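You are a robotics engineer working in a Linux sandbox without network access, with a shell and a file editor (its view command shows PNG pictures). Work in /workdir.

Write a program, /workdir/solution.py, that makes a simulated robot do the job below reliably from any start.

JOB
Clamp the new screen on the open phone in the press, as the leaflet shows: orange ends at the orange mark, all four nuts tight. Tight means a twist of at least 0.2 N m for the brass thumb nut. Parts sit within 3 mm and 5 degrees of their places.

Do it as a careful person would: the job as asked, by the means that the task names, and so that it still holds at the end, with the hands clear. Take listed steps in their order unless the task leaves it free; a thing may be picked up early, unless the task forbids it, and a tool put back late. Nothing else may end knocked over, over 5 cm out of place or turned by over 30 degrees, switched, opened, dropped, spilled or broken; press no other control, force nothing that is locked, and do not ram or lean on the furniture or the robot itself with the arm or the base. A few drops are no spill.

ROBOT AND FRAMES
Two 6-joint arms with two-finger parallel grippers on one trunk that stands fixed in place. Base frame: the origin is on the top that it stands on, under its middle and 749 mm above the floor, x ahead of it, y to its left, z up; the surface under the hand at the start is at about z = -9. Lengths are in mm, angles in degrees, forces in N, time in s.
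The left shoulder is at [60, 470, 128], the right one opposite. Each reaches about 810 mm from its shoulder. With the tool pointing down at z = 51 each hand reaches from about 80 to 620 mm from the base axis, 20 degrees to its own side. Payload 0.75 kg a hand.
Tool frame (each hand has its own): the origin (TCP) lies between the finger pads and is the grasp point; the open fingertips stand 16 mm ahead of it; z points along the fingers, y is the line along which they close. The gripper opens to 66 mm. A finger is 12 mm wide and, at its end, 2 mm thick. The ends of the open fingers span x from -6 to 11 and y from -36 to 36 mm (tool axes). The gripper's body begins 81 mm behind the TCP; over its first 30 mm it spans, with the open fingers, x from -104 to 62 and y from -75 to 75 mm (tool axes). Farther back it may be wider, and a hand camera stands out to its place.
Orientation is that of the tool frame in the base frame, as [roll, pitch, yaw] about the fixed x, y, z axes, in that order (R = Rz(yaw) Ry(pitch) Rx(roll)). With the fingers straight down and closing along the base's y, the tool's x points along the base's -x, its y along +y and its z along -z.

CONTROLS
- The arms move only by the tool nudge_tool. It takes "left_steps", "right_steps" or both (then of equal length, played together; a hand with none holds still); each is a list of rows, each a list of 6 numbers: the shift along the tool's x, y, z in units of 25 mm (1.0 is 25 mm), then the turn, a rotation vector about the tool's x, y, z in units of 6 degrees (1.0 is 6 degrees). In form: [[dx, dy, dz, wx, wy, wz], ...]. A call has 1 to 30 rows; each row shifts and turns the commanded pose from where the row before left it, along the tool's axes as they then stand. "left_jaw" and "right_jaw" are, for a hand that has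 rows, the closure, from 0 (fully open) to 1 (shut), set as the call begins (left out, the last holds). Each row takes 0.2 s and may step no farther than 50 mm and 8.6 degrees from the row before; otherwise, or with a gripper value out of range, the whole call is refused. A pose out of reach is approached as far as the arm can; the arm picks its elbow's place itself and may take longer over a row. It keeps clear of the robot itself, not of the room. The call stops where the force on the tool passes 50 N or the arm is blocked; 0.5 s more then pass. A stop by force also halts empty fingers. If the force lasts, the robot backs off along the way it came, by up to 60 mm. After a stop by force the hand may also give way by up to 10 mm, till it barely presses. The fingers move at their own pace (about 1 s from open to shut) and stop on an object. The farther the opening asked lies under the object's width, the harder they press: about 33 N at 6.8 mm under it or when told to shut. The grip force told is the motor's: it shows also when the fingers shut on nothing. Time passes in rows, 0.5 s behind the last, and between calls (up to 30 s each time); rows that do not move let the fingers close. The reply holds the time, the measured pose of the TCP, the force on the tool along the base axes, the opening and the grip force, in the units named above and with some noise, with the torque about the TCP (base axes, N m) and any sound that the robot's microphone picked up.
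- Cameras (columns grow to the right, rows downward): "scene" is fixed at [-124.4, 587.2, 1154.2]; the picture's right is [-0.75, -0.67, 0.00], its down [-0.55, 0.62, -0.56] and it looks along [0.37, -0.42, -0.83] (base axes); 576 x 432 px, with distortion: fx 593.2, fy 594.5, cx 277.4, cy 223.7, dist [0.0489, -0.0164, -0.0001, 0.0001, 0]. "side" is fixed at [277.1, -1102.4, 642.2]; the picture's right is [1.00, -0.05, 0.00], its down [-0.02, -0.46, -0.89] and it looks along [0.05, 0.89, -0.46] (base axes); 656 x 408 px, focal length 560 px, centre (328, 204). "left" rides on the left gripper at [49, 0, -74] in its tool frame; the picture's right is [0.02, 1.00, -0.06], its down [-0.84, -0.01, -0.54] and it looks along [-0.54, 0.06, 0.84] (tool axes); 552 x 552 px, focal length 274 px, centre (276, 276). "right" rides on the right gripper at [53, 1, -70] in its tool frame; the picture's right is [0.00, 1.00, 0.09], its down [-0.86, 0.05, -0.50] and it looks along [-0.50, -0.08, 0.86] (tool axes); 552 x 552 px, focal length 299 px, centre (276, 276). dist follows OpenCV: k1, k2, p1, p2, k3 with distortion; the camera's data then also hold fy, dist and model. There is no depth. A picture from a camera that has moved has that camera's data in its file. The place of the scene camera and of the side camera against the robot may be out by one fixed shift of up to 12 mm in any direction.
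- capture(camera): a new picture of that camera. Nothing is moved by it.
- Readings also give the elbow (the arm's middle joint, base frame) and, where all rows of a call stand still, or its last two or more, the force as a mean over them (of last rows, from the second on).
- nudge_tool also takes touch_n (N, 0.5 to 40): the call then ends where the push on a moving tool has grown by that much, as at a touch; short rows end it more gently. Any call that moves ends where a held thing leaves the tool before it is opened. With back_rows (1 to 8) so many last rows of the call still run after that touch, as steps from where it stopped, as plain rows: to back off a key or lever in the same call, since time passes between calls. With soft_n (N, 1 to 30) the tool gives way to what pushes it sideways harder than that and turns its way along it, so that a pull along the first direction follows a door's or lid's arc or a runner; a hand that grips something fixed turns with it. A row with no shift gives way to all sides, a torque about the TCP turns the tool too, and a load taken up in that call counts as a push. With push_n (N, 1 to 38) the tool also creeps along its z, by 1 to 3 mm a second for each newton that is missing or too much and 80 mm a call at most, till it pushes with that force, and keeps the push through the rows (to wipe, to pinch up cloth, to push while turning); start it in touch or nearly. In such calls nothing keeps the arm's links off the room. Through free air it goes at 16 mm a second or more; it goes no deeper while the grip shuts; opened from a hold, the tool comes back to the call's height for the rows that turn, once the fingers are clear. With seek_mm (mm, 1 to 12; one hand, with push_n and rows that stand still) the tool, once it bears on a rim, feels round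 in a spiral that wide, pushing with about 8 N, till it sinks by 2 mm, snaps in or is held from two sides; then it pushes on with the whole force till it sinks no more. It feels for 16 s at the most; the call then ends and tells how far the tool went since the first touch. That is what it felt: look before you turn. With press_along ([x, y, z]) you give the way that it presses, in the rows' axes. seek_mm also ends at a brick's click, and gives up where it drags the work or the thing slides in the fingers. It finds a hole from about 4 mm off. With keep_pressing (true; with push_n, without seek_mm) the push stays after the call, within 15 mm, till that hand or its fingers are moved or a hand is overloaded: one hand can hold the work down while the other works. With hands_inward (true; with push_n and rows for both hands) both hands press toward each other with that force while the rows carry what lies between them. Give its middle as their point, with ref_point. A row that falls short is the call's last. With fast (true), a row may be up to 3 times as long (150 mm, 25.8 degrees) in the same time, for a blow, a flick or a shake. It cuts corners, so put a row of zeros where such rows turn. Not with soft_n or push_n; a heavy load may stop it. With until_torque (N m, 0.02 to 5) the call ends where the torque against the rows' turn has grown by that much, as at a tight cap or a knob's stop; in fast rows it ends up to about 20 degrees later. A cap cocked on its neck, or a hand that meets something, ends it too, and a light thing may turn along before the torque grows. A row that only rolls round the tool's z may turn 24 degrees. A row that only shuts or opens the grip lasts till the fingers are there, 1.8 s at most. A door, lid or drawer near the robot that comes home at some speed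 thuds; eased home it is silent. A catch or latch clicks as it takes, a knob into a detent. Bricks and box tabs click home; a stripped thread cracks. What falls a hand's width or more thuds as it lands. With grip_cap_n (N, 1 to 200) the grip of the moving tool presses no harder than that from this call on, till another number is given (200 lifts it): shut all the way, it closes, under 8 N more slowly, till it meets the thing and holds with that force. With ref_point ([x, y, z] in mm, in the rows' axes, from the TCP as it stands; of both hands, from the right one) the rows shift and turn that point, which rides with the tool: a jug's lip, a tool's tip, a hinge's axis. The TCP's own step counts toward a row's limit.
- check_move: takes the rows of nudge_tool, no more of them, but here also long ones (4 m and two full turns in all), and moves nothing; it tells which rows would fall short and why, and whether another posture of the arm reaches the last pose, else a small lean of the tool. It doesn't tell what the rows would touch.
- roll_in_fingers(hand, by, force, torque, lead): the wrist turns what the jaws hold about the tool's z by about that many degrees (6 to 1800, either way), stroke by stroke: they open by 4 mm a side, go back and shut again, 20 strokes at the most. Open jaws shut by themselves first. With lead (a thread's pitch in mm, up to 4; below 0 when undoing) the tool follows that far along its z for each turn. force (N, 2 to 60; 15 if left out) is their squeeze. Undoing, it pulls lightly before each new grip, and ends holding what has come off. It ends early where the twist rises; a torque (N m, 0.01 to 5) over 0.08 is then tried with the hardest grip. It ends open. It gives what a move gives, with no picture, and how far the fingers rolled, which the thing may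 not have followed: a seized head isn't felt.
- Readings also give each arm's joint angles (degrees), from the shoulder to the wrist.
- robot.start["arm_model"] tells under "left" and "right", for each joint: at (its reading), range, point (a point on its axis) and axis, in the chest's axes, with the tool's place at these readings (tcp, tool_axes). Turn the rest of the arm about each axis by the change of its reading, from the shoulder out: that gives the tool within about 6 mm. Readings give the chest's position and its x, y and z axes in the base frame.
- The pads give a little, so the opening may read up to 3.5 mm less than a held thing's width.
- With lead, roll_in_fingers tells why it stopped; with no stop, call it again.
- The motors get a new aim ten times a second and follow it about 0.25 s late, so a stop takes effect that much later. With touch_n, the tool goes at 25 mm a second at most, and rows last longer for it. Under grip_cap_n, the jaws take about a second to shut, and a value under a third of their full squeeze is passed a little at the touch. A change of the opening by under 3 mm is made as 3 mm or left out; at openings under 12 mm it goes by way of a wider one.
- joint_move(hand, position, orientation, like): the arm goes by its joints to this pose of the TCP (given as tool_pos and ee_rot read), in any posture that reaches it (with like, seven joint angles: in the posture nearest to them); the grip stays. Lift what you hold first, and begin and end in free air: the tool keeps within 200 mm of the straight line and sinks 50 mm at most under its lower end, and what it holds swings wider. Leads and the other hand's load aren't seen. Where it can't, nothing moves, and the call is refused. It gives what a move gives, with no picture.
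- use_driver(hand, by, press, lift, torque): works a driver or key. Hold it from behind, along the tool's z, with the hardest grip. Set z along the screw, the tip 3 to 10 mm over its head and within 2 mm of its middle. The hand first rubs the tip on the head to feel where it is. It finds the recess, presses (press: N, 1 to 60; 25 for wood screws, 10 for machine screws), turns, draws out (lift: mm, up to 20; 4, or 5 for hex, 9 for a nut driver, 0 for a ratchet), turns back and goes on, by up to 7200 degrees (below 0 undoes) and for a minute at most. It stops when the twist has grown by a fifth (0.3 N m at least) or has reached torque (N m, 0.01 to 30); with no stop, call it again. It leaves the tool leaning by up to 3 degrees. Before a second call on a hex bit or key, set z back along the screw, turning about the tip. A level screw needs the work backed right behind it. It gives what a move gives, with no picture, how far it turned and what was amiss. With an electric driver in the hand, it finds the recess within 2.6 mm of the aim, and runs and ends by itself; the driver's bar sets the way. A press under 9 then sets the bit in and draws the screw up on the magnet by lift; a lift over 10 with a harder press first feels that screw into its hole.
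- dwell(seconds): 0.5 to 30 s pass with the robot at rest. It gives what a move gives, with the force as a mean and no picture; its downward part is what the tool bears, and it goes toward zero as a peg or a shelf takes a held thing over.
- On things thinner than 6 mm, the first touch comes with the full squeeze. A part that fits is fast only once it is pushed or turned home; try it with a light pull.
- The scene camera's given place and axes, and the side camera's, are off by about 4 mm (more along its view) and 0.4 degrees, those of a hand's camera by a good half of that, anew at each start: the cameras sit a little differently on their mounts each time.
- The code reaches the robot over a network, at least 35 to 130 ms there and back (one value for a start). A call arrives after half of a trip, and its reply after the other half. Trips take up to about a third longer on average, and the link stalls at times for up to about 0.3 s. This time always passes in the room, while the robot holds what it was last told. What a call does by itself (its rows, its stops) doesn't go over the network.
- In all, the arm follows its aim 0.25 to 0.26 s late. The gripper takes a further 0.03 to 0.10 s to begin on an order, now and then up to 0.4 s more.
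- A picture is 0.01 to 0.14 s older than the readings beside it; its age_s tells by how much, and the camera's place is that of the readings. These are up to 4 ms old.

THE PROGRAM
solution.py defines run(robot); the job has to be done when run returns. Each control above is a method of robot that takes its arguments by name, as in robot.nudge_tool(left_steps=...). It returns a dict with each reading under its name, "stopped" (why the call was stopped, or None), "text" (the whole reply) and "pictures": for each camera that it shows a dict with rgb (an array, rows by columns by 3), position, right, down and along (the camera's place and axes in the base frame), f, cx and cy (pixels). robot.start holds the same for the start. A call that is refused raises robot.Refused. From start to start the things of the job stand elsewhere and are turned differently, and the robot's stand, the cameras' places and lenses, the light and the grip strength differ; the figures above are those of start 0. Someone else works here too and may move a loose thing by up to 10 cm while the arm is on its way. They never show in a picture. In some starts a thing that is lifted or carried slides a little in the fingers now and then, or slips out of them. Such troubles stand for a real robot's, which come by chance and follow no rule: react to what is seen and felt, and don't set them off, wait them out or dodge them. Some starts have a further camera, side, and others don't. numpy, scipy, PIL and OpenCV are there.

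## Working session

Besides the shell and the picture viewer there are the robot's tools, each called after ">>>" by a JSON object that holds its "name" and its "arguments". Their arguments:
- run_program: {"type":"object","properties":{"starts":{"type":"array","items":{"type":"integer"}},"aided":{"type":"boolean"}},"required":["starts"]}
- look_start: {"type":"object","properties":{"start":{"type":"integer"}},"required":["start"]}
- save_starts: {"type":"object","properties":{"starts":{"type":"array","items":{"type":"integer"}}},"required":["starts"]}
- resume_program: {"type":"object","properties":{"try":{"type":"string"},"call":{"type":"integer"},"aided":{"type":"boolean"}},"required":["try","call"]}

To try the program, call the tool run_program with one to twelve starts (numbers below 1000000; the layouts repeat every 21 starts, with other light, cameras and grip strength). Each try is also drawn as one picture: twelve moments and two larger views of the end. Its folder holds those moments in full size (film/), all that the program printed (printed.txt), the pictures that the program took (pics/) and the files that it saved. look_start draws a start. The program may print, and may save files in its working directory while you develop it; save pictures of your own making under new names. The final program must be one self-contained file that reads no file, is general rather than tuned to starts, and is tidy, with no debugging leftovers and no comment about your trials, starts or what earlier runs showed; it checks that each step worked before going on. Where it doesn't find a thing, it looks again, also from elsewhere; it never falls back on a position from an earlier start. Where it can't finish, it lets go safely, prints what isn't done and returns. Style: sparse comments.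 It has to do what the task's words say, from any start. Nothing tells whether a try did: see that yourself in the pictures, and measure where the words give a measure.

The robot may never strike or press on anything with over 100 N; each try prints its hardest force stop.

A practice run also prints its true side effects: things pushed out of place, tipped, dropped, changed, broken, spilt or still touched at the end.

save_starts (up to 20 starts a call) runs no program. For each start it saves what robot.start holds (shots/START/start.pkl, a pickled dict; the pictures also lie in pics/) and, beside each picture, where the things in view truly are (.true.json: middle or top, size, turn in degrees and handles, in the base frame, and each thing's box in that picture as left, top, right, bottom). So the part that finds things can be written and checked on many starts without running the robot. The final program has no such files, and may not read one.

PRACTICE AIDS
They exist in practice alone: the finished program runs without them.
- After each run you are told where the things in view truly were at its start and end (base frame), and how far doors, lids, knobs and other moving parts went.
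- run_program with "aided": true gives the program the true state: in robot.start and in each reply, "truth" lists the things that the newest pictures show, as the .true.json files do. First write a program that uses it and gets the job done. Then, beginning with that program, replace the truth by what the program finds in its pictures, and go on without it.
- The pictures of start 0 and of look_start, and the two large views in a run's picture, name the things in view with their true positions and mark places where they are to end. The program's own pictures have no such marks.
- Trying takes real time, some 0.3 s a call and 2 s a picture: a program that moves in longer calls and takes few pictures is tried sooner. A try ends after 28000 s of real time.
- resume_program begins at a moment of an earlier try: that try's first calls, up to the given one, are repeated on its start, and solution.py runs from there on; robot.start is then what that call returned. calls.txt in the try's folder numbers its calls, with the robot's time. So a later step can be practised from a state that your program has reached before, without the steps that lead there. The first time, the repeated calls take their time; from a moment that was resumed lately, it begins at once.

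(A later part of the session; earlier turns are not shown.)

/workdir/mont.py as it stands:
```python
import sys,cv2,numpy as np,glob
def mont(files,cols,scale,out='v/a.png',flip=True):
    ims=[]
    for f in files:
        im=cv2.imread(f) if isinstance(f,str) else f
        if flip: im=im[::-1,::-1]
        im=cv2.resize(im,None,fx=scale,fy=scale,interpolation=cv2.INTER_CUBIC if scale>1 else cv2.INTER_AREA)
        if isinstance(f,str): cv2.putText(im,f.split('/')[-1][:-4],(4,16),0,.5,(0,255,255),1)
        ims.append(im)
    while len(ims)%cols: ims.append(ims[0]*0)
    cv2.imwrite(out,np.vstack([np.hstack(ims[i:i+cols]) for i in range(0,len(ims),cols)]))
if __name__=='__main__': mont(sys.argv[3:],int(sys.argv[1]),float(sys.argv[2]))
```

>>> {"name": "run_program", "arguments": {"starts": [320,321,322,323,324,325,326,327,328,329]}}

```text
start 320: the program ran to its end; ended at 1403 s after 938 calls; force stops 0; side effects: none; picture: runs/043_start320/film.png
truly, at the start (base frame, mm): press base middle [235.0, 20.0, 23.0], turned 13.0 degrees; blue end nest middle [276.0, 169.0, 6.0], turned -60.0 degrees; blue end nest middle [431.0, 215.0, 6.0], turned 56.0 degrees; red bed block middle [468.0, 352.0, -5.0], turned 97.0 degrees; open phone body middle [316.0, -234.0, 6.0], turned 103.0 degrees; new screen middle [389.0, -196.0, 4.0], turned -77.0 degrees; green rubber pad middle [468.0, -3.0, -5.0], turned -68.0 degrees; pressure plate middle [474.0, -164.0, 6.0], turned -65.0 degrees; black cross bar middle [314.0, 454.0, -5.0], turned 16.0 degrees; black cross bar middle [162.0, 182.0, -5.0], turned 19.0 degrees; brass thumb nut middle [81.0, 298.0, -2.0], turned -80.0 degrees; brass thumb nut middle [151.0, 318.0, -2.0], turned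 -52.0 degrees; brass thumb nut middle [267.0, 232.0, -2.0], turned -111.0 degrees; brass thumb nut middle [303.0, 278.0, -2.0], turned 74.0 degrees; green main board middle [424.0, -475.0, 4.0], turned -70.0 degrees; brown link board middle [343.0, -453.0, 2.0], turned -70.0 degrees
truly, at the end (base frame, mm): press base middle [235.0, 19.0, 23.0], turned 12.0 degrees; blue end nest middle [176.0, 6.0, 20.0], turned -167.0 degrees; blue end nest middle [296.0, 33.0, 20.0], turned 12.0 degrees; red bed block middle [236.0, 19.0, 9.0], turned 12.0 degrees; open phone body middle [236.0, 20.0, 17.0], turned 12.0 degrees; new screen middle [235.0, 20.0, 22.0], turned 12.0 degrees; green rubber pad middle [235.0, 20.0, 27.0], turned -168.0 degrees; pressure plate middle [235.0, 19.0, 35.0], turned -167.0 degrees; black cross bar middle [197.0, 11.0, 43.0], turned -168.0 degrees; black cross bar middle [274.0, 28.0, 43.0], turned 12.0 degrees; brass thumb nut middle [187.0, 58.0, 55.0], turned -100.0 degrees; brass thumb nut middle [208.0, -37.0, 55.0], turned 56.0 degrees; brass thumb nut middle [263.0, 75.0, 55.0], turned 95.0 degrees; brass thumb nut middle [284.0, -20.0, 55.0], turned 152.0 degrees; silver shield can middle [277.0, -431.0, 3.0], turned -70.0 degrees; white sim reader middle [306.0, -512.0, 3.0], turned -70.0 degrees

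start 321: the program ran to its end; ended at 1756 s after 1150 calls; force stops 0; side effects: none; picture: runs/043_start321/film.png
truly, at the start (base frame, mm): press base middle [290.0, -45.0, 22.0], turned -88.0 degrees; blue end nest middle [62.0, 233.0, 5.0], turned 19.0 degrees; blue end nest middle [388.0, 216.0, 5.0], turned -162.0 degrees; red bed block middle [379.0, 335.0, -6.0], turned 51.0 degrees; open phone body middle [362.0, -242.0, 5.0], turned 108.0 degrees; new screen middle [256.0, -245.0, 3.0], turned -95.0 degrees; green rubber pad middle [423.0, -44.0, -6.0], turned -94.0 degrees; pressure plate middle [156.0, -233.0, 5.0], turned 96.0 degrees; black cross bar middle [141.0, -8.0, -5.0], turned -152.0 degrees; black cross bar middle [348.0, 104.0, -5.0], turned 112.0 degrees; brass thumb nut middle [225.0, 137.0, -3.0], turned -47.0 degrees; brass thumb nut middle [206.0, 248.0, -3.0], turned 112.0 degrees; brass thumb nut middle [327.0, 163.0, -3.0], turned -175.0 degrees; brass thumb nut middle [285.0, 301.0, -3.0], turned -90.0 degrees; frame glue carton middle [584.0, 320.0, 60.0], turned -30.0 degrees; ribbed rest middle [252.0, -241.0, -4.0], turned -93.0 degrees
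truly, at the end (base frame, mm): press base middle [291.0, -45.0, 22.0], turned -88.0 degrees; blue end nest middle [290.0, 15.0, 19.0], turned 92.0 degrees; blue end nest middle [294.0, -106.0, 19.0], turned -88.0 degrees; red bed block middle [292.0, -45.0, 8.0], turned -88.0 degrees; open phone body middle [292.0, -44.0, 16.0], turned -88.0 degrees; new screen middle [292.0, -44.0, 21.0], turned -88.0 degrees; green rubber pad middle [292.0, -46.0, 26.0], turned -88.0 degrees; pressure plate middle [292.0, -45.0, 33.0], turned 92.0 degrees; black cross bar middle [292.0, -84.0, 41.0], turned 91.0 degrees; black cross bar middle [290.0, -8.0, 41.0], turned 92.0 degrees; brass thumb nut middle [340.0, -82.0, 53.0], turned 46.0 degrees; brass thumb nut middle [243.0, -8.0, 53.0], turned 19.0 degrees; brass thumb nut middle [337.0, -5.0, 53.0], turned 133.0 degrees; brass thumb nut middle [245.0, -85.0, 53.0], turned 91.0 degrees; white phone battery middle [315.0, -462.0, 4.0], turned -85.0 degrees; brown link board middle [256.0, -502.0, 1.0], turned -85.0 degrees

start 322: the program ran to its end; ended at 1360 s after 906 calls; force stops 0; side effects: none; picture: runs/043_start322/film.png
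truly, at the start (base frame, mm): press base middle [272.0, 36.0, 27.0], turned -152.0 degrees; blue end nest middle [47.0, 150.0, 10.0], turned -14.0 degrees; blue end nest middle [529.0, 275.0, 10.0], turned -82.0 degrees; red bed block middle [397.0, 98.0, -1.0], turned 150.0 degrees; open phone body middle [264.0, -217.0, 10.0], turned -107.0 degrees; new screen middle [350.0, -229.0, 8.0], turned -99.0 degrees; green rubber pad middle [468.0, -40.0, -1.0], turned -93.0 degrees; pressure plate middle [443.0, -237.0, 10.0], turned -70.0 degrees; black cross bar middle [381.0, -65.0, 0.0], turned -166.0 degrees; black cross bar middle [450.0, 188.0, 0.0], turned 7.0 degrees; brass thumb nut middle [331.0, 258.0, 2.0], turned -41.0 degrees; brass thumb nut middle [158.0, 362.0, 2.0], turned -143.0 degrees; brass thumb nut middle [393.0, 202.0, 2.0], turned 126.0 degrees; brass thumb nut middle [223.0, 263.0, 2.0], turned -176.0 degrees; ribbed rest middle [352.0, -227.0, 1.0], turned -96.0 degrees; leaflet middle [633.0, 14.0, 130.0], turned -90.0 degrees
truly, at the end (base frame, mm): press base middle [273.0, 34.0, 27.0], turned -152.0 degrees; blue end nest middle [326.0, 62.0, 24.0], turned 28.0 degrees; blue end nest middle [219.0, 6.0, 24.0], turned -152.0 degrees; red bed block middle [273.0, 34.0, 14.0], turned -153.0 degrees; open phone body middle [273.0, 33.0, 21.0], turned -152.0 degrees; new screen middle [273.0, 34.0, 26.0], turned -153.0 degrees; green rubber pad middle [273.0, 34.0, 31.0], turned -152.0 degrees; pressure plate middle [273.0, 34.0, 38.0], turned 28.0 degrees; black cross bar middle [239.0, 16.0, 47.0], turned -153.0 degrees; black cross bar middle [306.0, 51.0, 47.0], turned -152.0 degrees; brass thumb nut middle [329.0, 9.0, 58.0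], turned 137.0 degrees; brass thumb nut middle [217.0, 58.0, 58.0], turned -45.0 degrees; brass thumb nut middle [285.0, 94.0, 58.0], turned 162.0 degrees; brass thumb nut middle [261.0, -26.0, 58.0], turned 97.0 degrees; brown link board middle [303.0, -428.0, 7.0], turned -114.0 degrees; green main board middle [350.0, -498.0, 8.0], turned -114.0 degrees

start 323: the program ran to its end; ended at 1538 s after 1028 calls; force stops 0; side effects: none; picture: runs/043_start323/film.png
truly, at the start (base frame, mm): press base middle [280.0, 91.0, 25.0], turned -81.0 degrees; blue end nest middle [351.0, 365.0, 8.0], turned -29.0 degrees; blue end nest middle [439.0, 348.0, 8.0], turned -131.0 degrees; red bed block middle [406.0, 258.0, -2.0], turned -120.0 degrees; open phone body middle [237.0, -162.0, 8.0], turned -88.0 degrees; new screen middle [325.0, -176.0, 5.0], turned 82.0 degrees; green rubber pad middle [403.0, 69.0, -2.0], turned -96.0 degrees; pressure plate middle [423.0, -182.0, 7.0], turned -96.0 degrees; black cross bar middle [132.0, -11.0, -2.0], turned -41.0 degrees; black cross bar middle [36.0, 296.0, -2.0], turned -119.0 degrees; brass thumb nut middle [228.0, 319.0, 1.0], turned -72.0 degrees; brass thumb nut middle [173.0, 353.0, 1.0], turned -76.0 degrees; brass thumb nut middle [205.0, 249.0, 1.0], turned -155.0 degrees; brass thumb nut middle [236.0, 418.0, 1.0], turned 21.0 degrees; green main board middle [375.0, -453.0, 8.0], turned -95.0 degrees; phone frame middle [455.0, -415.0, 11.0], turned -95.0 degrees
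truly, at the end (base frame, mm): press base middle [281.0, 91.0, 25.0], turned -81.0 degrees; blue end nest middle [290.0, 33.0, 22.0], turned -81.0 degrees; blue end nest middle [271.0, 149.0, 22.0], turned 99.0 degrees; red bed block middle [280.0, 91.0, 11.0], turned 99.0 degrees; open phone body middle [280.0, 92.0, 19.0], turned -81.0 degrees; new screen middle [281.0, 91.0, 23.0], turned -80.0 degrees; green rubber pad middle [279.0, 91.0, 29.0], turned -81.0 degrees; pressure plate middle [280.0, 89.0, 35.0], turned 99.0 degrees; black cross bar middle [274.0, 127.0, 44.0], turned -81.0 degrees; black cross bar middle [287.0, 53.0, 44.0], turned 99.0 degrees; brass thumb nut middle [333.0, 62.0, 55.0], turned 159.0 degrees; brass thumb nut middle [241.0, 46.0, 55.0], turned -112.0 degrees; brass thumb nut middle [229.0, 120.0, 55.0], turned -114.0 degrees; brass thumb nut middle [320.0, 135.0, 55.0], turned 13.0 degrees; white sim reader middle [256.0, -437.0, 7.0], turned -95.0 degrees; brown link board middle [313.0, -402.0, 6.0], turned -95.0 degrees

start 324: the program ran to its end; ended at 1389 s after 938 calls; force stops 0; side effects: none; picture: runs/043_start324/film.png
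truly, at the start (base frame, mm): press base middle [320.0, 12.0, 32.0], turned -88.0 degrees; blue end nest middle [153.0, -98.0, 14.0], turned -117.0 degrees; blue end nest middle [408.0, 400.0, 14.0], turned 167.0 degrees; red bed block middle [160.0, 12.0, 4.0], turned 68.0 degrees; open phone body middle [184.0, -256.0, 14.0], turned -102.0 degrees; new screen middle [278.0, -249.0, 12.0], turned 89.0 degrees; green rubber pad middle [447.0, 27.0, 4.0], turned -88.0 degrees; pressure plate middle [355.0, -254.0, 14.0], turned -94.0 degrees; black cross bar middle [223.0, 202.0, 4.0], turned -24.0 degrees; black cross bar middle [217.0, 401.0, 4.0], turned -82.0 degrees; brass thumb nut middle [111.0, 118.0, 7.0], turned 128.0 degrees; brass thumb nut middle [338.0, 247.0, 7.0], turned -108.0 degrees; brass thumb nut middle [403.0, 145.0, 7.0], turned 163.0 degrees; brass thumb nut middle [300.0, 282.0, 7.0], turned 134.0 degrees; ribbed rest middle [272.0, -248.0, 5.0], turned -97.0 degrees; leaflet middle [603.0, 33.0, 142.0], turned -88.0 degrees
truly, at the end (base frame, mm): press base middle [321.0, 12.0, 32.0], turned -88.0 degrees; blue end nest middle [323.0, -50.0, 29.0], turned -88.0 degrees; blue end nest middle [318.0, 73.0, 29.0], turned 93.0 degrees; red bed block middle [320.0, 12.0, 18.0], turned -88.0 degrees; open phone body middle [320.0, 13.0, 26.0], turned -88.0 degrees; new screen middle [321.0, 12.0, 31.0], turned -88.0 degrees; green rubber pad middle [321.0, 13.0, 36.0], turned 92.0 degrees; pressure plate middle [321.0, 13.0, 43.0], turned 92.0 degrees; black cross bar middle [319.0, 50.0, 51.0], turned -88.0 degrees; black cross bar middle [322.0, -27.0, 51.0], turned 93.0 degrees; brass thumb nut middle [274.0, -29.0, 63.0], turned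 -82.0 degrees; brass thumb nut middle [371.0, -25.0, 63.0], turned -68.0 degrees; brass thumb nut middle [271.0, 49.0, 63.0], turned 125.0 degrees; brass thumb nut middle [367.0, 53.0, 63.0], turned 35.0 degrees; brown link board middle [283.0, -444.0, 11.0], turned -101.0 degrees; green main board middle [337.0, -497.0, 13.0], turned -101.0 degrees

start 325: the program ran to its end; ended at 1635 s after 1105 calls; force stops 0; side effects: none; picture: runs/043_start325/film.png
truly, at the start (base frame, mm): press base middle [369.0, -19.0, 33.0], turned -95.0 degrees; blue end nest middle [263.0, 168.0, 15.0], turned -81.0 degrees; blue end nest middle [539.0, 241.0, 15.0], turned -168.0 degrees; red bed block middle [434.0, 342.0, 3.0], turned 85.0 degrees; open phone body middle [242.0, -192.0, 13.0], turned 77.0 degrees; new screen middle [339.0, -213.0, 11.0], turned 83.0 degrees; green rubber pad middle [482.0, -45.0, 3.0], turned -95.0 degrees; pressure plate middle [436.0, -222.0, 13.0], turned -98.0 degrees; black cross bar middle [237.0, -1.0, 4.0], turned -176.0 degrees; black cross bar middle [395.0, 131.0, 4.0], turned 98.0 degrees; brass thumb nut middle [127.0, 241.0, 7.0], turned 162.0 degrees; brass thumb nut middle [265.0, 281.0, 7.0], turned -3.0 degrees; brass thumb nut middle [384.0, 261.0, 7.0], turned -125.0 degrees; brass thumb nut middle [455.0, 214.0, 7.0], turned 24.0 degrees; ribbed rest middle [337.0, -208.0, 4.0], turned -97.0 degrees; frame glue carton middle [613.0, 385.0, 45.0], turned -31.0 degrees
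truly, at the end (base frame, mm): press base middle [361.0, -38.0, 33.0], turned -98.0 degrees; blue end nest middle [352.0, -101.0, 30.0], turned -98.0 degrees; blue end nest middle [370.0, 25.0, 30.0], turned 82.0 degrees; red bed block middle [361.0, -37.0, 18.0], turned -98.0 degrees; open phone body middle [362.0, -37.0, 26.0], turned -98.0 degrees; new screen middle [361.0, -38.0, 31.0], turned -98.0 degrees; green rubber pad middle [363.0, -37.0, 37.0], turned -98.0 degrees; pressure plate middle [362.0, -37.0, 45.0], turned 82.0 degrees; black cross bar middle [354.0, -79.0, 53.0], turned 82.0 degrees; black cross bar middle [368.0, 3.0, 53.0], turned -98.0 degrees; brass thumb nut middle [305.0, -71.0, 66.0], turned 158.0 degrees; brass thumb nut middle [405.0, -86.0, 66.0], turned -155.0 degrees; brass thumb nut middle [417.0, -5.0, 66.0], turned 109.0 degrees; brown link board middle [290.0, -440.0, 10.0], turned -79.0 degrees; green main board middle [364.0, -474.0, 11.0], turned -79.0 degrees; white sim reader middle [247.0, -492.0, 11.0], turned -79.0 degrees

start 326: the program ran to its end; ended at 2209 s after 1427 calls; force stops 0; side effects: none; picture: runs/043_start326/film.png
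truly, at the start (base frame, mm): press base middle [304.0, -51.0, 31.0], turned -175.0 degrees; blue end nest middle [378.0, 145.0, 13.0], turned -80.0 degrees; blue end nest middle [75.0, 323.0, 13.0], turned -72.0 degrees; red bed block middle [333.0, 333.0, 1.0], turned 149.0 degrees; open phone body middle [431.0, -232.0, 12.0], turned 84.0 degrees; new screen middle [349.0, -235.0, 9.0], turned -97.0 degrees; green rubber pad middle [449.0, 20.0, 1.0], turned -89.0 degrees; pressure plate middle [266.0, -233.0, 11.0], turned -95.0 degrees; black cross bar middle [202.0, 73.0, 2.0], turned -70.0 degrees; black cross bar middle [434.0, 295.0, 2.0], turned 156.0 degrees; brass thumb nut middle [184.0, 289.0, 5.0], turned 83.0 degrees; brass thumb nut middle [241.0, 356.0, 5.0], turned -55.0 degrees; brass thumb nut middle [281.0, 210.0, 5.0], turned -18.0 degrees; brass thumb nut middle [300.0, 280.0, 5.0], turned 46.0 degrees; ribbed rest middle [354.0, -232.0, 2.0], turned -85.0 degrees; leaflet middle [608.0, -3.0, 137.0], turned -92.0 degrees
truly, at the end (base frame, mm): press base middle [305.0, -50.0, 31.0], turned -175.0 degrees; blue end nest middle [368.0, -44.0, 27.0], turned 5.0 degrees; blue end nest middle [242.0, -56.0, 27.0], turned -175.0 degrees; red bed block middle [305.0, -50.0, 16.0], turned 5.0 degrees; open phone body middle [305.0, -51.0, 24.0], turned -175.0 degrees; new screen middle [305.0, -50.0, 29.0], turned -175.0 degrees; green rubber pad middle [306.0, -50.0, 35.0], turned 5.0 degrees; pressure plate middle [304.0, -50.0, 42.0], turned -175.0 degrees; black cross bar middle [345.0, -45.0, 51.0], turned -175.0 degrees; black cross bar middle [265.0, -52.0, 51.0], turned -174.0 degrees; brass thumb nut middle [269.0, -103.0, 63.0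], turned -25.0 degrees; brass thumb nut middle [260.0, -3.0, 63.0], turned 93.0 degrees; brass thumb nut middle [341.0, 4.0, 63.0], turned -145.0 degrees; brass thumb nut middle [350.0, -96.0, 63.0], turned 122.0 degrees; brown link board middle [290.0, -462.0, 8.0], turned -88.0 degrees; white phone battery middle [359.0, -425.0, 10.0], turned -88.0 degrees

start 327: the program ran to its end; ended at 1879 s after 1262 calls; force stops 0; side effects: none; picture: runs/043_start327/film.png
truly, at the start (base frame, mm): press base middle [178.0, -31.0, 26.0], turned -72.0 degrees; blue end nest middle [312.0, -35.0, 8.0], turned -69.0 degrees; blue end nest middle [391.0, 355.0, 8.0], turned -170.0 degrees; red bed block middle [223.0, 160.0, -4.0], turned -1.0 degrees; open phone body middle [434.0, -217.0, 8.0], turned 104.0 degrees; new screen middle [353.0, -229.0, 5.0], turned -77.0 degrees; green rubber pad middle [415.0, 6.0, -4.0], turned -99.0 degrees; pressure plate middle [272.0, -255.0, 7.0], turned 93.0 degrees; black cross bar middle [98.0, 319.0, -3.0], turned -23.0 degrees; black cross bar middle [109.0, 132.0, -3.0], turned -88.0 degrees; brass thumb nut middle [343.0, 133.0, 0.0], turned 58.0 degrees; brass thumb nut middle [244.0, 359.0, 0.0], turned -172.0 degrees; brass thumb nut middle [295.0, 213.0, 0.0], turned 64.0 degrees; brass thumb nut middle [288.0, 272.0, 0.0], turned -111.0 degrees; frame glue carton middle [546.0, 431.0, 28.0], turned -86.0 degrees; leaflet middle [579.0, 12.0, 123.0], turned -89.0 degrees
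truly, at the end (base frame, mm): press base middle [178.0, -32.0, 26.0], turned -72.0 degrees; blue end nest middle [197.0, -93.0, 23.0], turned -72.0 degrees; blue end nest middle [158.0, 29.0, 23.0], turned 107.0 degrees; red bed block middle [178.0, -31.0, 11.0], turned -73.0 degrees; open phone body middle [178.0, -32.0, 19.0], turned -72.0 degrees; new screen middle [178.0, -32.0, 24.0], turned -72.0 degrees; green rubber pad middle [177.0, -32.0, 30.0], turned 108.0 degrees; pressure plate middle [178.0, -32.0, 37.0], turned -72.0 degrees; black cross bar middle [165.0, 7.0, 46.0], turned 108.0 degrees; black cross bar middle [190.0, -70.0, 46.0], turned 108.0 degrees; brass thumb nut middle [213.0, 22.0, 58.0], turned 148.0 degrees; brass thumb nut middle [238.0, -55.0, 58.0], turned 99.0 degrees; brass thumb nut middle [143.0, -86.0, 58.0], turned -122.0 degrees; brass thumb nut middle [118.0, -9.0, 58.0], turned 100.0 degrees; brown link board middle [310.0, -445.0, 5.0], turned -66.0 degrees; white sim reader middle [274.0, -503.0, 6.0], turned -66.0 degrees

start 328: the program ran to its end; ended at 1610 s after 1122 calls; force stops 0; side effects: none; picture: runs/043_start328/film.png
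truly, at the start (base frame, mm): press base middle [256.0, 83.0, 30.0], turned 169.0 degrees; blue end nest middle [318.0, -96.0, 12.0], turned -115.0 degrees; blue end nest middle [520.0, 182.0, 12.0], turned 6.0 degrees; red bed block middle [516.0, 328.0, 1.0], turned -158.0 degrees; open phone body middle [465.0, -226.0, 12.0], turned -74.0 degrees; new screen middle [360.0, -243.0, 9.0], turned 96.0 degrees; green rubber pad middle [444.0, -64.0, 1.0], turned -127.0 degrees; pressure plate middle [263.0, -254.0, 11.0], turned 76.0 degrees; black cross bar middle [416.0, 111.0, 2.0], turned 152.0 degrees; black cross bar middle [321.0, 386.0, 2.0], turned -100.0 degrees; brass thumb nut middle [238.0, 194.0, 4.0], turned 128.0 degrees; brass thumb nut middle [322.0, 340.0, 4.0], turned -154.0 degrees; brass thumb nut middle [391.0, 256.0, 4.0], turned 63.0 degrees; brass thumb nut middle [458.0, 362.0, 4.0], turned -141.0 degrees; green main board middle [353.0, -474.0, 10.0], turned -90.0 degrees; phone frame middle [433.0, -432.0, 12.0], turned -90.0 degrees
truly, at the end (base frame, mm): press base middle [256.0, 83.0, 30.0], turned 169.0 degrees; blue end nest middle [196.0, 94.0, 27.0], turned 169.0 degrees; blue end nest middle [317.0, 71.0, 27.0], turned -11.0 degrees; red bed block middle [256.0, 83.0, 16.0], turned -11.0 degrees; open phone body middle [257.0, 82.0, 24.0], turned 169.0 degrees; new screen middle [257.0, 82.0, 28.0], turned 169.0 degrees; green rubber pad middle [258.0, 83.0, 34.0], turned 169.0 degrees; pressure plate middle [257.0, 83.0, 41.0], turned 169.0 degrees; black cross bar middle [218.0, 89.0, 50.0], turned 169.0 degrees; black cross bar middle [295.0, 75.0, 50.0], turned 169.0 degrees; brass thumb nut middle [286.0, 27.0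, 62.0], turned 25.0 degrees; brass thumb nut middle [208.0, 42.0, 62.0], turned 38.0 degrees; brass thumb nut middle [304.0, 123.0, 62.0], turned -157.0 degrees; brass thumb nut middle [227.0, 138.0, 62.0], turned 17.0 degrees; brown link board middle [284.0, -431.0, 8.0], turned -90.0 degrees; green main board middle [353.0, -474.0, 10.0], turned -90.0 degrees

start 329: the program ran to its end; ended at 1457 s after 1024 calls; force stops 0; side effects: none; picture: runs/043_start329/film.png
truly, at the start (base frame, mm): press base middle [334.0, 92.0, 26.0], turned -94.0 degrees; blue end nest middle [441.0, 352.0, 7.0], turned -172.0 degrees; blue end nest middle [252.0, 208.0, 7.0], turned 138.0 degrees; red bed block middle [396.0, 254.0, -4.0], turned -143.0 degrees; open phone body middle [469.0, -176.0, 7.0], turned -82.0 degrees; new screen middle [370.0, -187.0, 4.0], turned -94.0 degrees; green rubber pad middle [463.0, 73.0, -4.0], turned -83.0 degrees; pressure plate middle [275.0, -181.0, 6.0], turned -85.0 degrees; black cross bar middle [128.0, 117.0, -4.0], turned -143.0 degrees; black cross bar middle [178.0, -4.0, -4.0], turned -94.0 degrees; brass thumb nut middle [101.0, 248.0, -1.0], turned -173.0 degrees; brass thumb nut middle [101.0, 348.0, -1.0], turned -163.0 degrees; brass thumb nut middle [357.0, 300.0, -1.0], turned 132.0 degrees; brass thumb nut middle [265.0, 379.0, -1.0], turned -107.0 degrees; ribbed rest middle [369.0, -190.0, -3.0], turned -98.0 degrees; leaflet middle [613.0, 59.0, 121.0], turned -87.0 degrees
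truly, at the end (base frame, mm): press base middle [335.0, 93.0, 26.0], turned -94.0 degrees; blue end nest middle [330.0, 28.0, 22.0], turned -94.0 degrees; blue end nest middle [339.0, 156.0, 22.0], turned 86.0 degrees; red bed block middle [335.0, 93.0, 11.0], turned 86.0 degrees; open phone body middle [335.0, 93.0, 19.0], turned -94.0 degrees; new screen middle [335.0, 92.0, 24.0], turned -94.0 degrees; green rubber pad middle [335.0, 92.0, 30.0], turned 86.0 degrees; pressure plate middle [335.0, 91.0, 38.0], turned 86.0 degrees; black cross bar middle [338.0, 133.0, 46.0], turned 86.0 degrees; black cross bar middle [332.0, 52.0, 46.0], turned 86.0 degrees; brass thumb nut middle [383.0, 48.0, 59.0], turned 130.0 degrees; brass thumb nut middle [281.0, 55.0, 59.0], turned 65.0 degrees; brass thumb nut middle [287.0, 137.0, 59.0], turned -169.0 degrees; brass thumb nut middle [388.0, 130.0, 59.0], turned -144.0 degrees; white sim reader middle [265.0, -468.0, 4.0], turned -93.0 degrees; brown link board middle [322.0, -429.0, 3.0], turned -93.0 degrees
```

```bash
cd /workdir; for s in 320 321 322 323 324 325 326 327 328 329; do echo "== $s: $(cat runs/043_start$s/printed.txt | head -5)"; done; ls runs/043_start325 runs/043_start325/film; ls runs/043_start325/pics | tail -8; tail -15 runs/043_start325/calls.txt | cut -c1-220
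```

```text
== 320: 
== 321: 
== 322: 
== 323: 
== 324: 
== 325: 
== 326: 
== 327: 
== 328: 
== 329: 
runs/043_start325:
calls.txt
film
film.png
pics
printed.txt
solution.py

runs/043_start325/film:
00_0s.png
01_48s.png
02_89s.png
03_191s.png
04_264s.png
05_405s.png
06_559s.png
07_816s.png
08_955s.png
09_1177s.png
10_1374s.png
11_1635s.png
978_left.json
978_left.png
981_left.json
981_left.png
994_right.json
994_right.png
998_right.json
998_right.png
1091 1613.3 s nudge_tool
1092 1614.0 s nudge_tool
1093 1614.1 s capture
1094 1614.9 s joint_move
1095 1616.5 s nudge_tool
1096 1618.0 s nudge_tool
1097 1619.6 s nudge_tool
1098 1621.2 s nudge_tool
1099 1622.9 s nudge_tool
1100 1624.4 s nudge_tool
1101 1625.8 s nudge_tool
1102 1627.2 s nudge_tool
1103 1627.9 s joint_move
1104 1634.5 s nudge_tool
1105 1635.3 s joint_move
```

View /workdir/runs/043_start325/film.png

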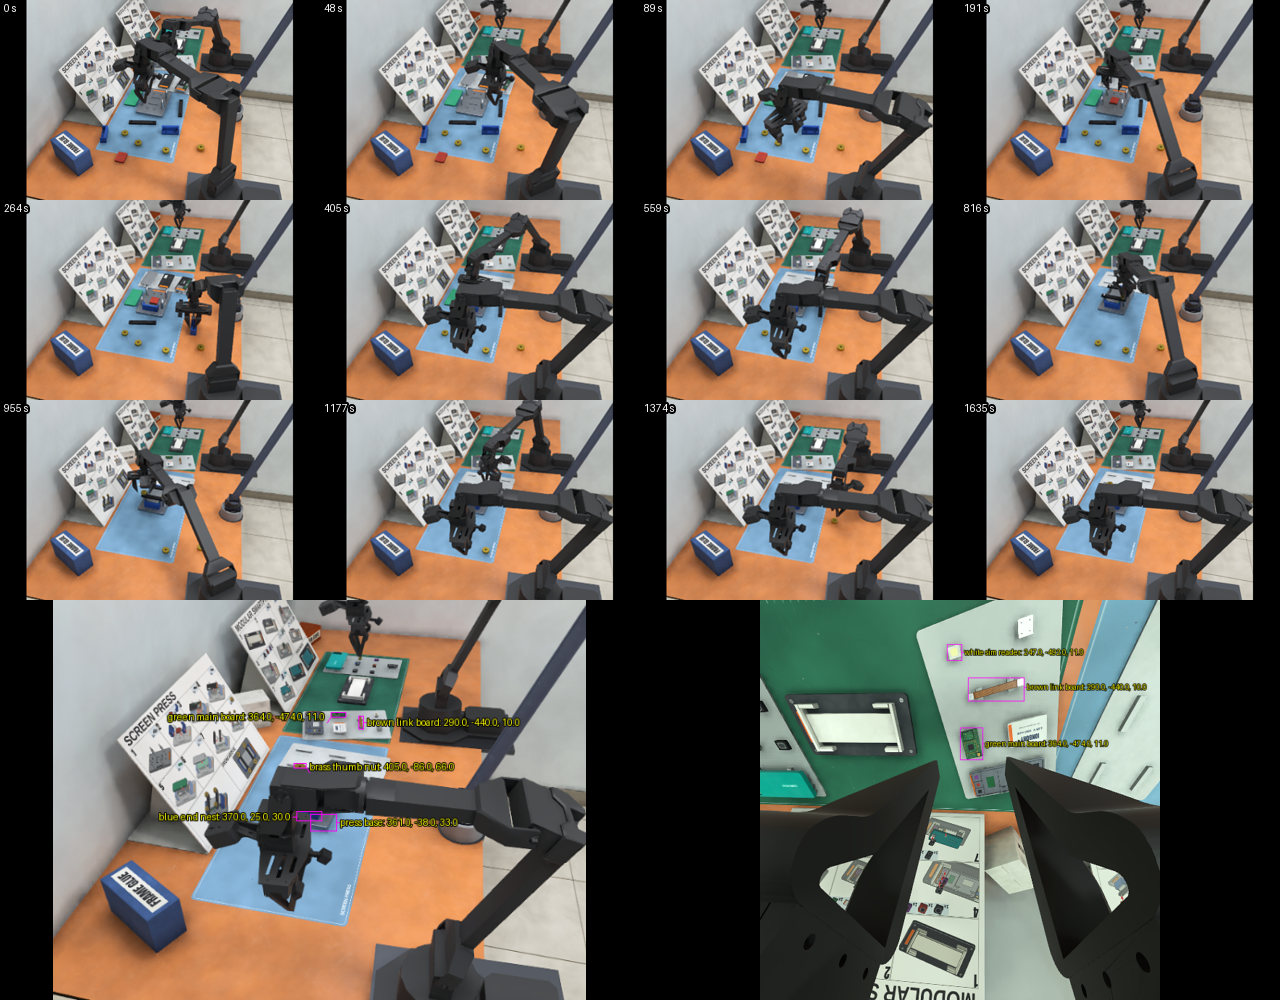

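```bash
cd /workdir; files=""; for s in 320 321 322 323 324 325 326 327 328 329; do f=$(ls runs/043_start$s/pics/*.png | awk -F/ '{print $NF}' | sort -n | tail -1); files="$files runs/043_start$s/pics/$f"; done; echo $files; ls runs/043_start325/pics/*.png | awk -F/ '{print $NF}' | sort -n | tail -6; python3 mont.py 4 0.75 $files
```

```text
runs/043_start320/pics/984_left.png runs/043_start321/pics/1198_right.png runs/043_start322/pics/956_left.png runs/043_start323/pics/1073_left.png runs/043_start324/pics/984_left.png runs/043_start325/pics/1155_right.png runs/043_start326/pics/1478_right.png runs/043_start327/pics/1315_left.png runs/043_start328/pics/1167_left.png runs/043_start329/pics/1069_left.png
1066_right.png
1087_right.png
1101_right.png
1129_right.png
1144_right.png
1155_right.png
```

View /workdir/v/a.png

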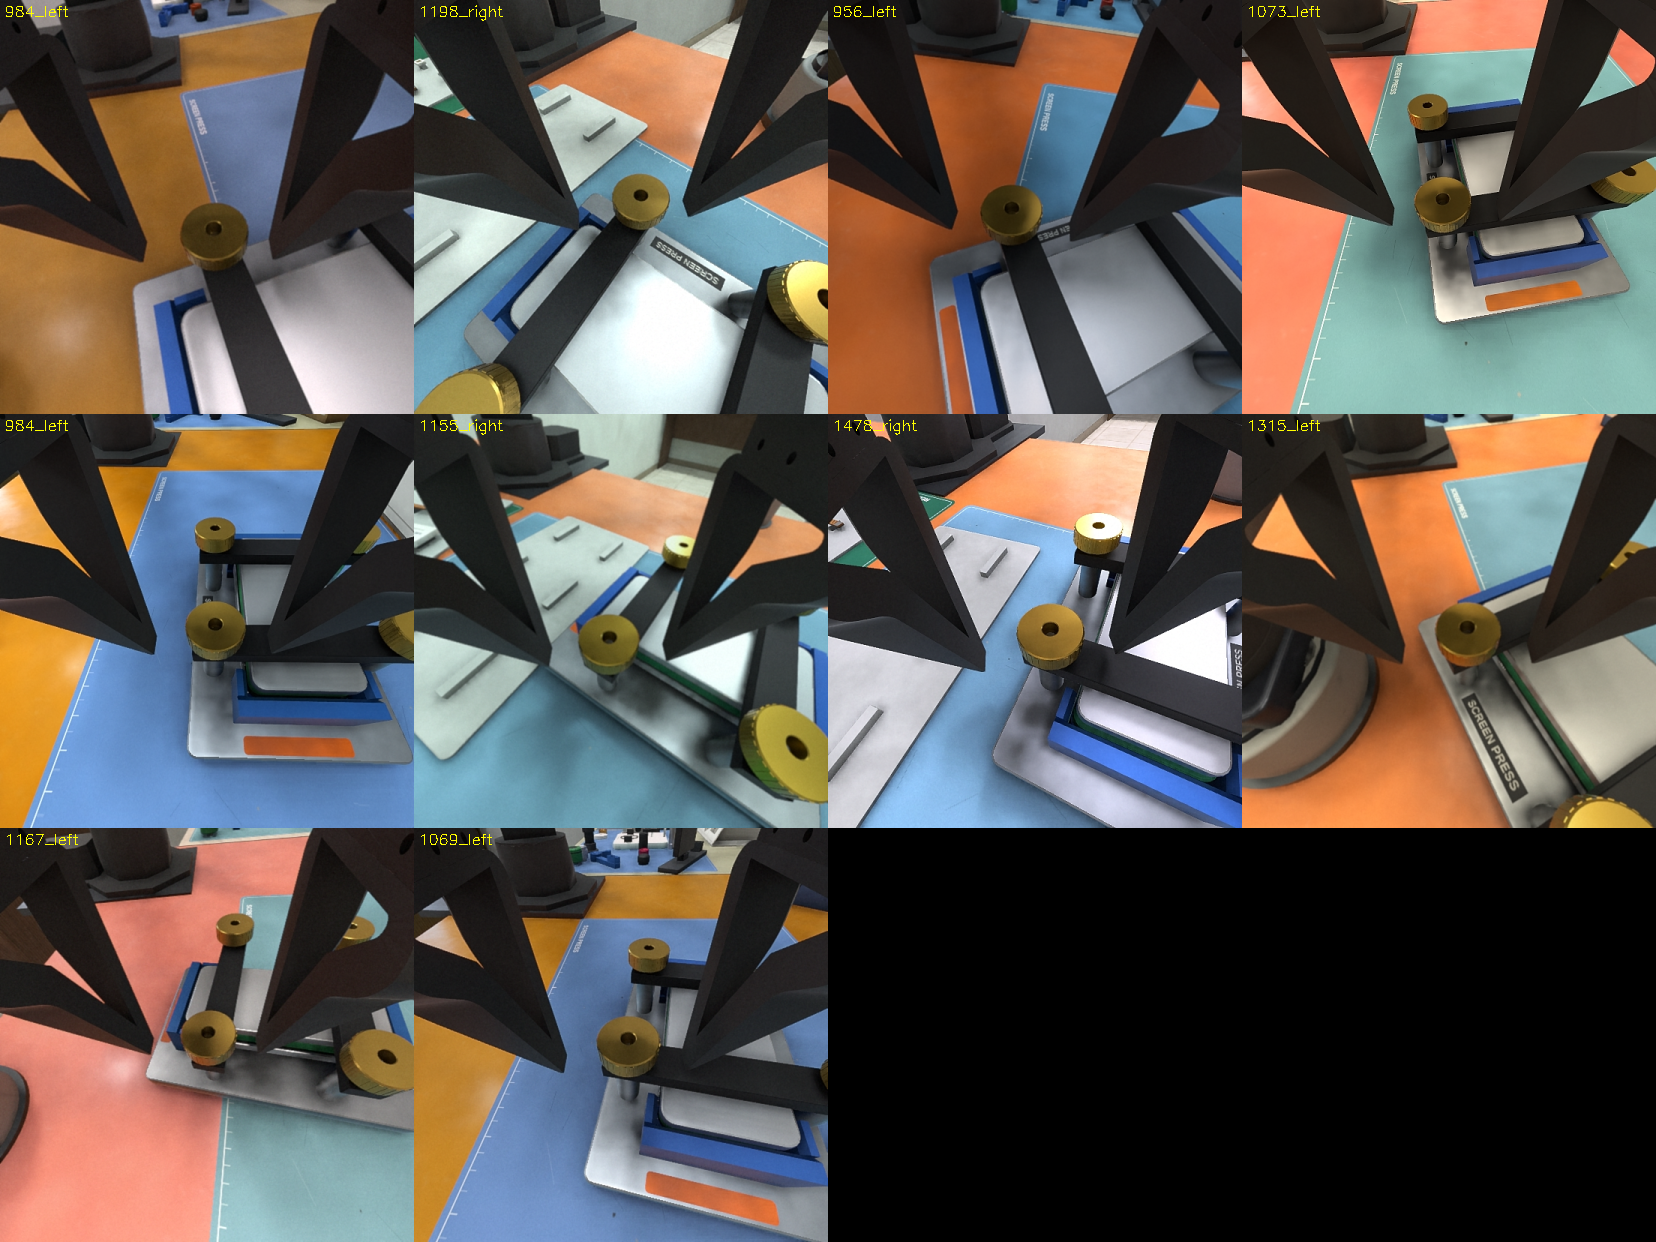

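```bash
cd /workdir && python3 mont.py 3 0.9 $(for n in 1066 1087 1101 1129 1144 1155; do echo runs/043_start325/pics/${n}_right.png; done); cut -d' ' -f4- runs/043_start32*/calls.txt | sort | uniq -c | sort -rn | head -20
```

```text
   6213 nudge_tool
   2909 joint_move
   1778 capture
```

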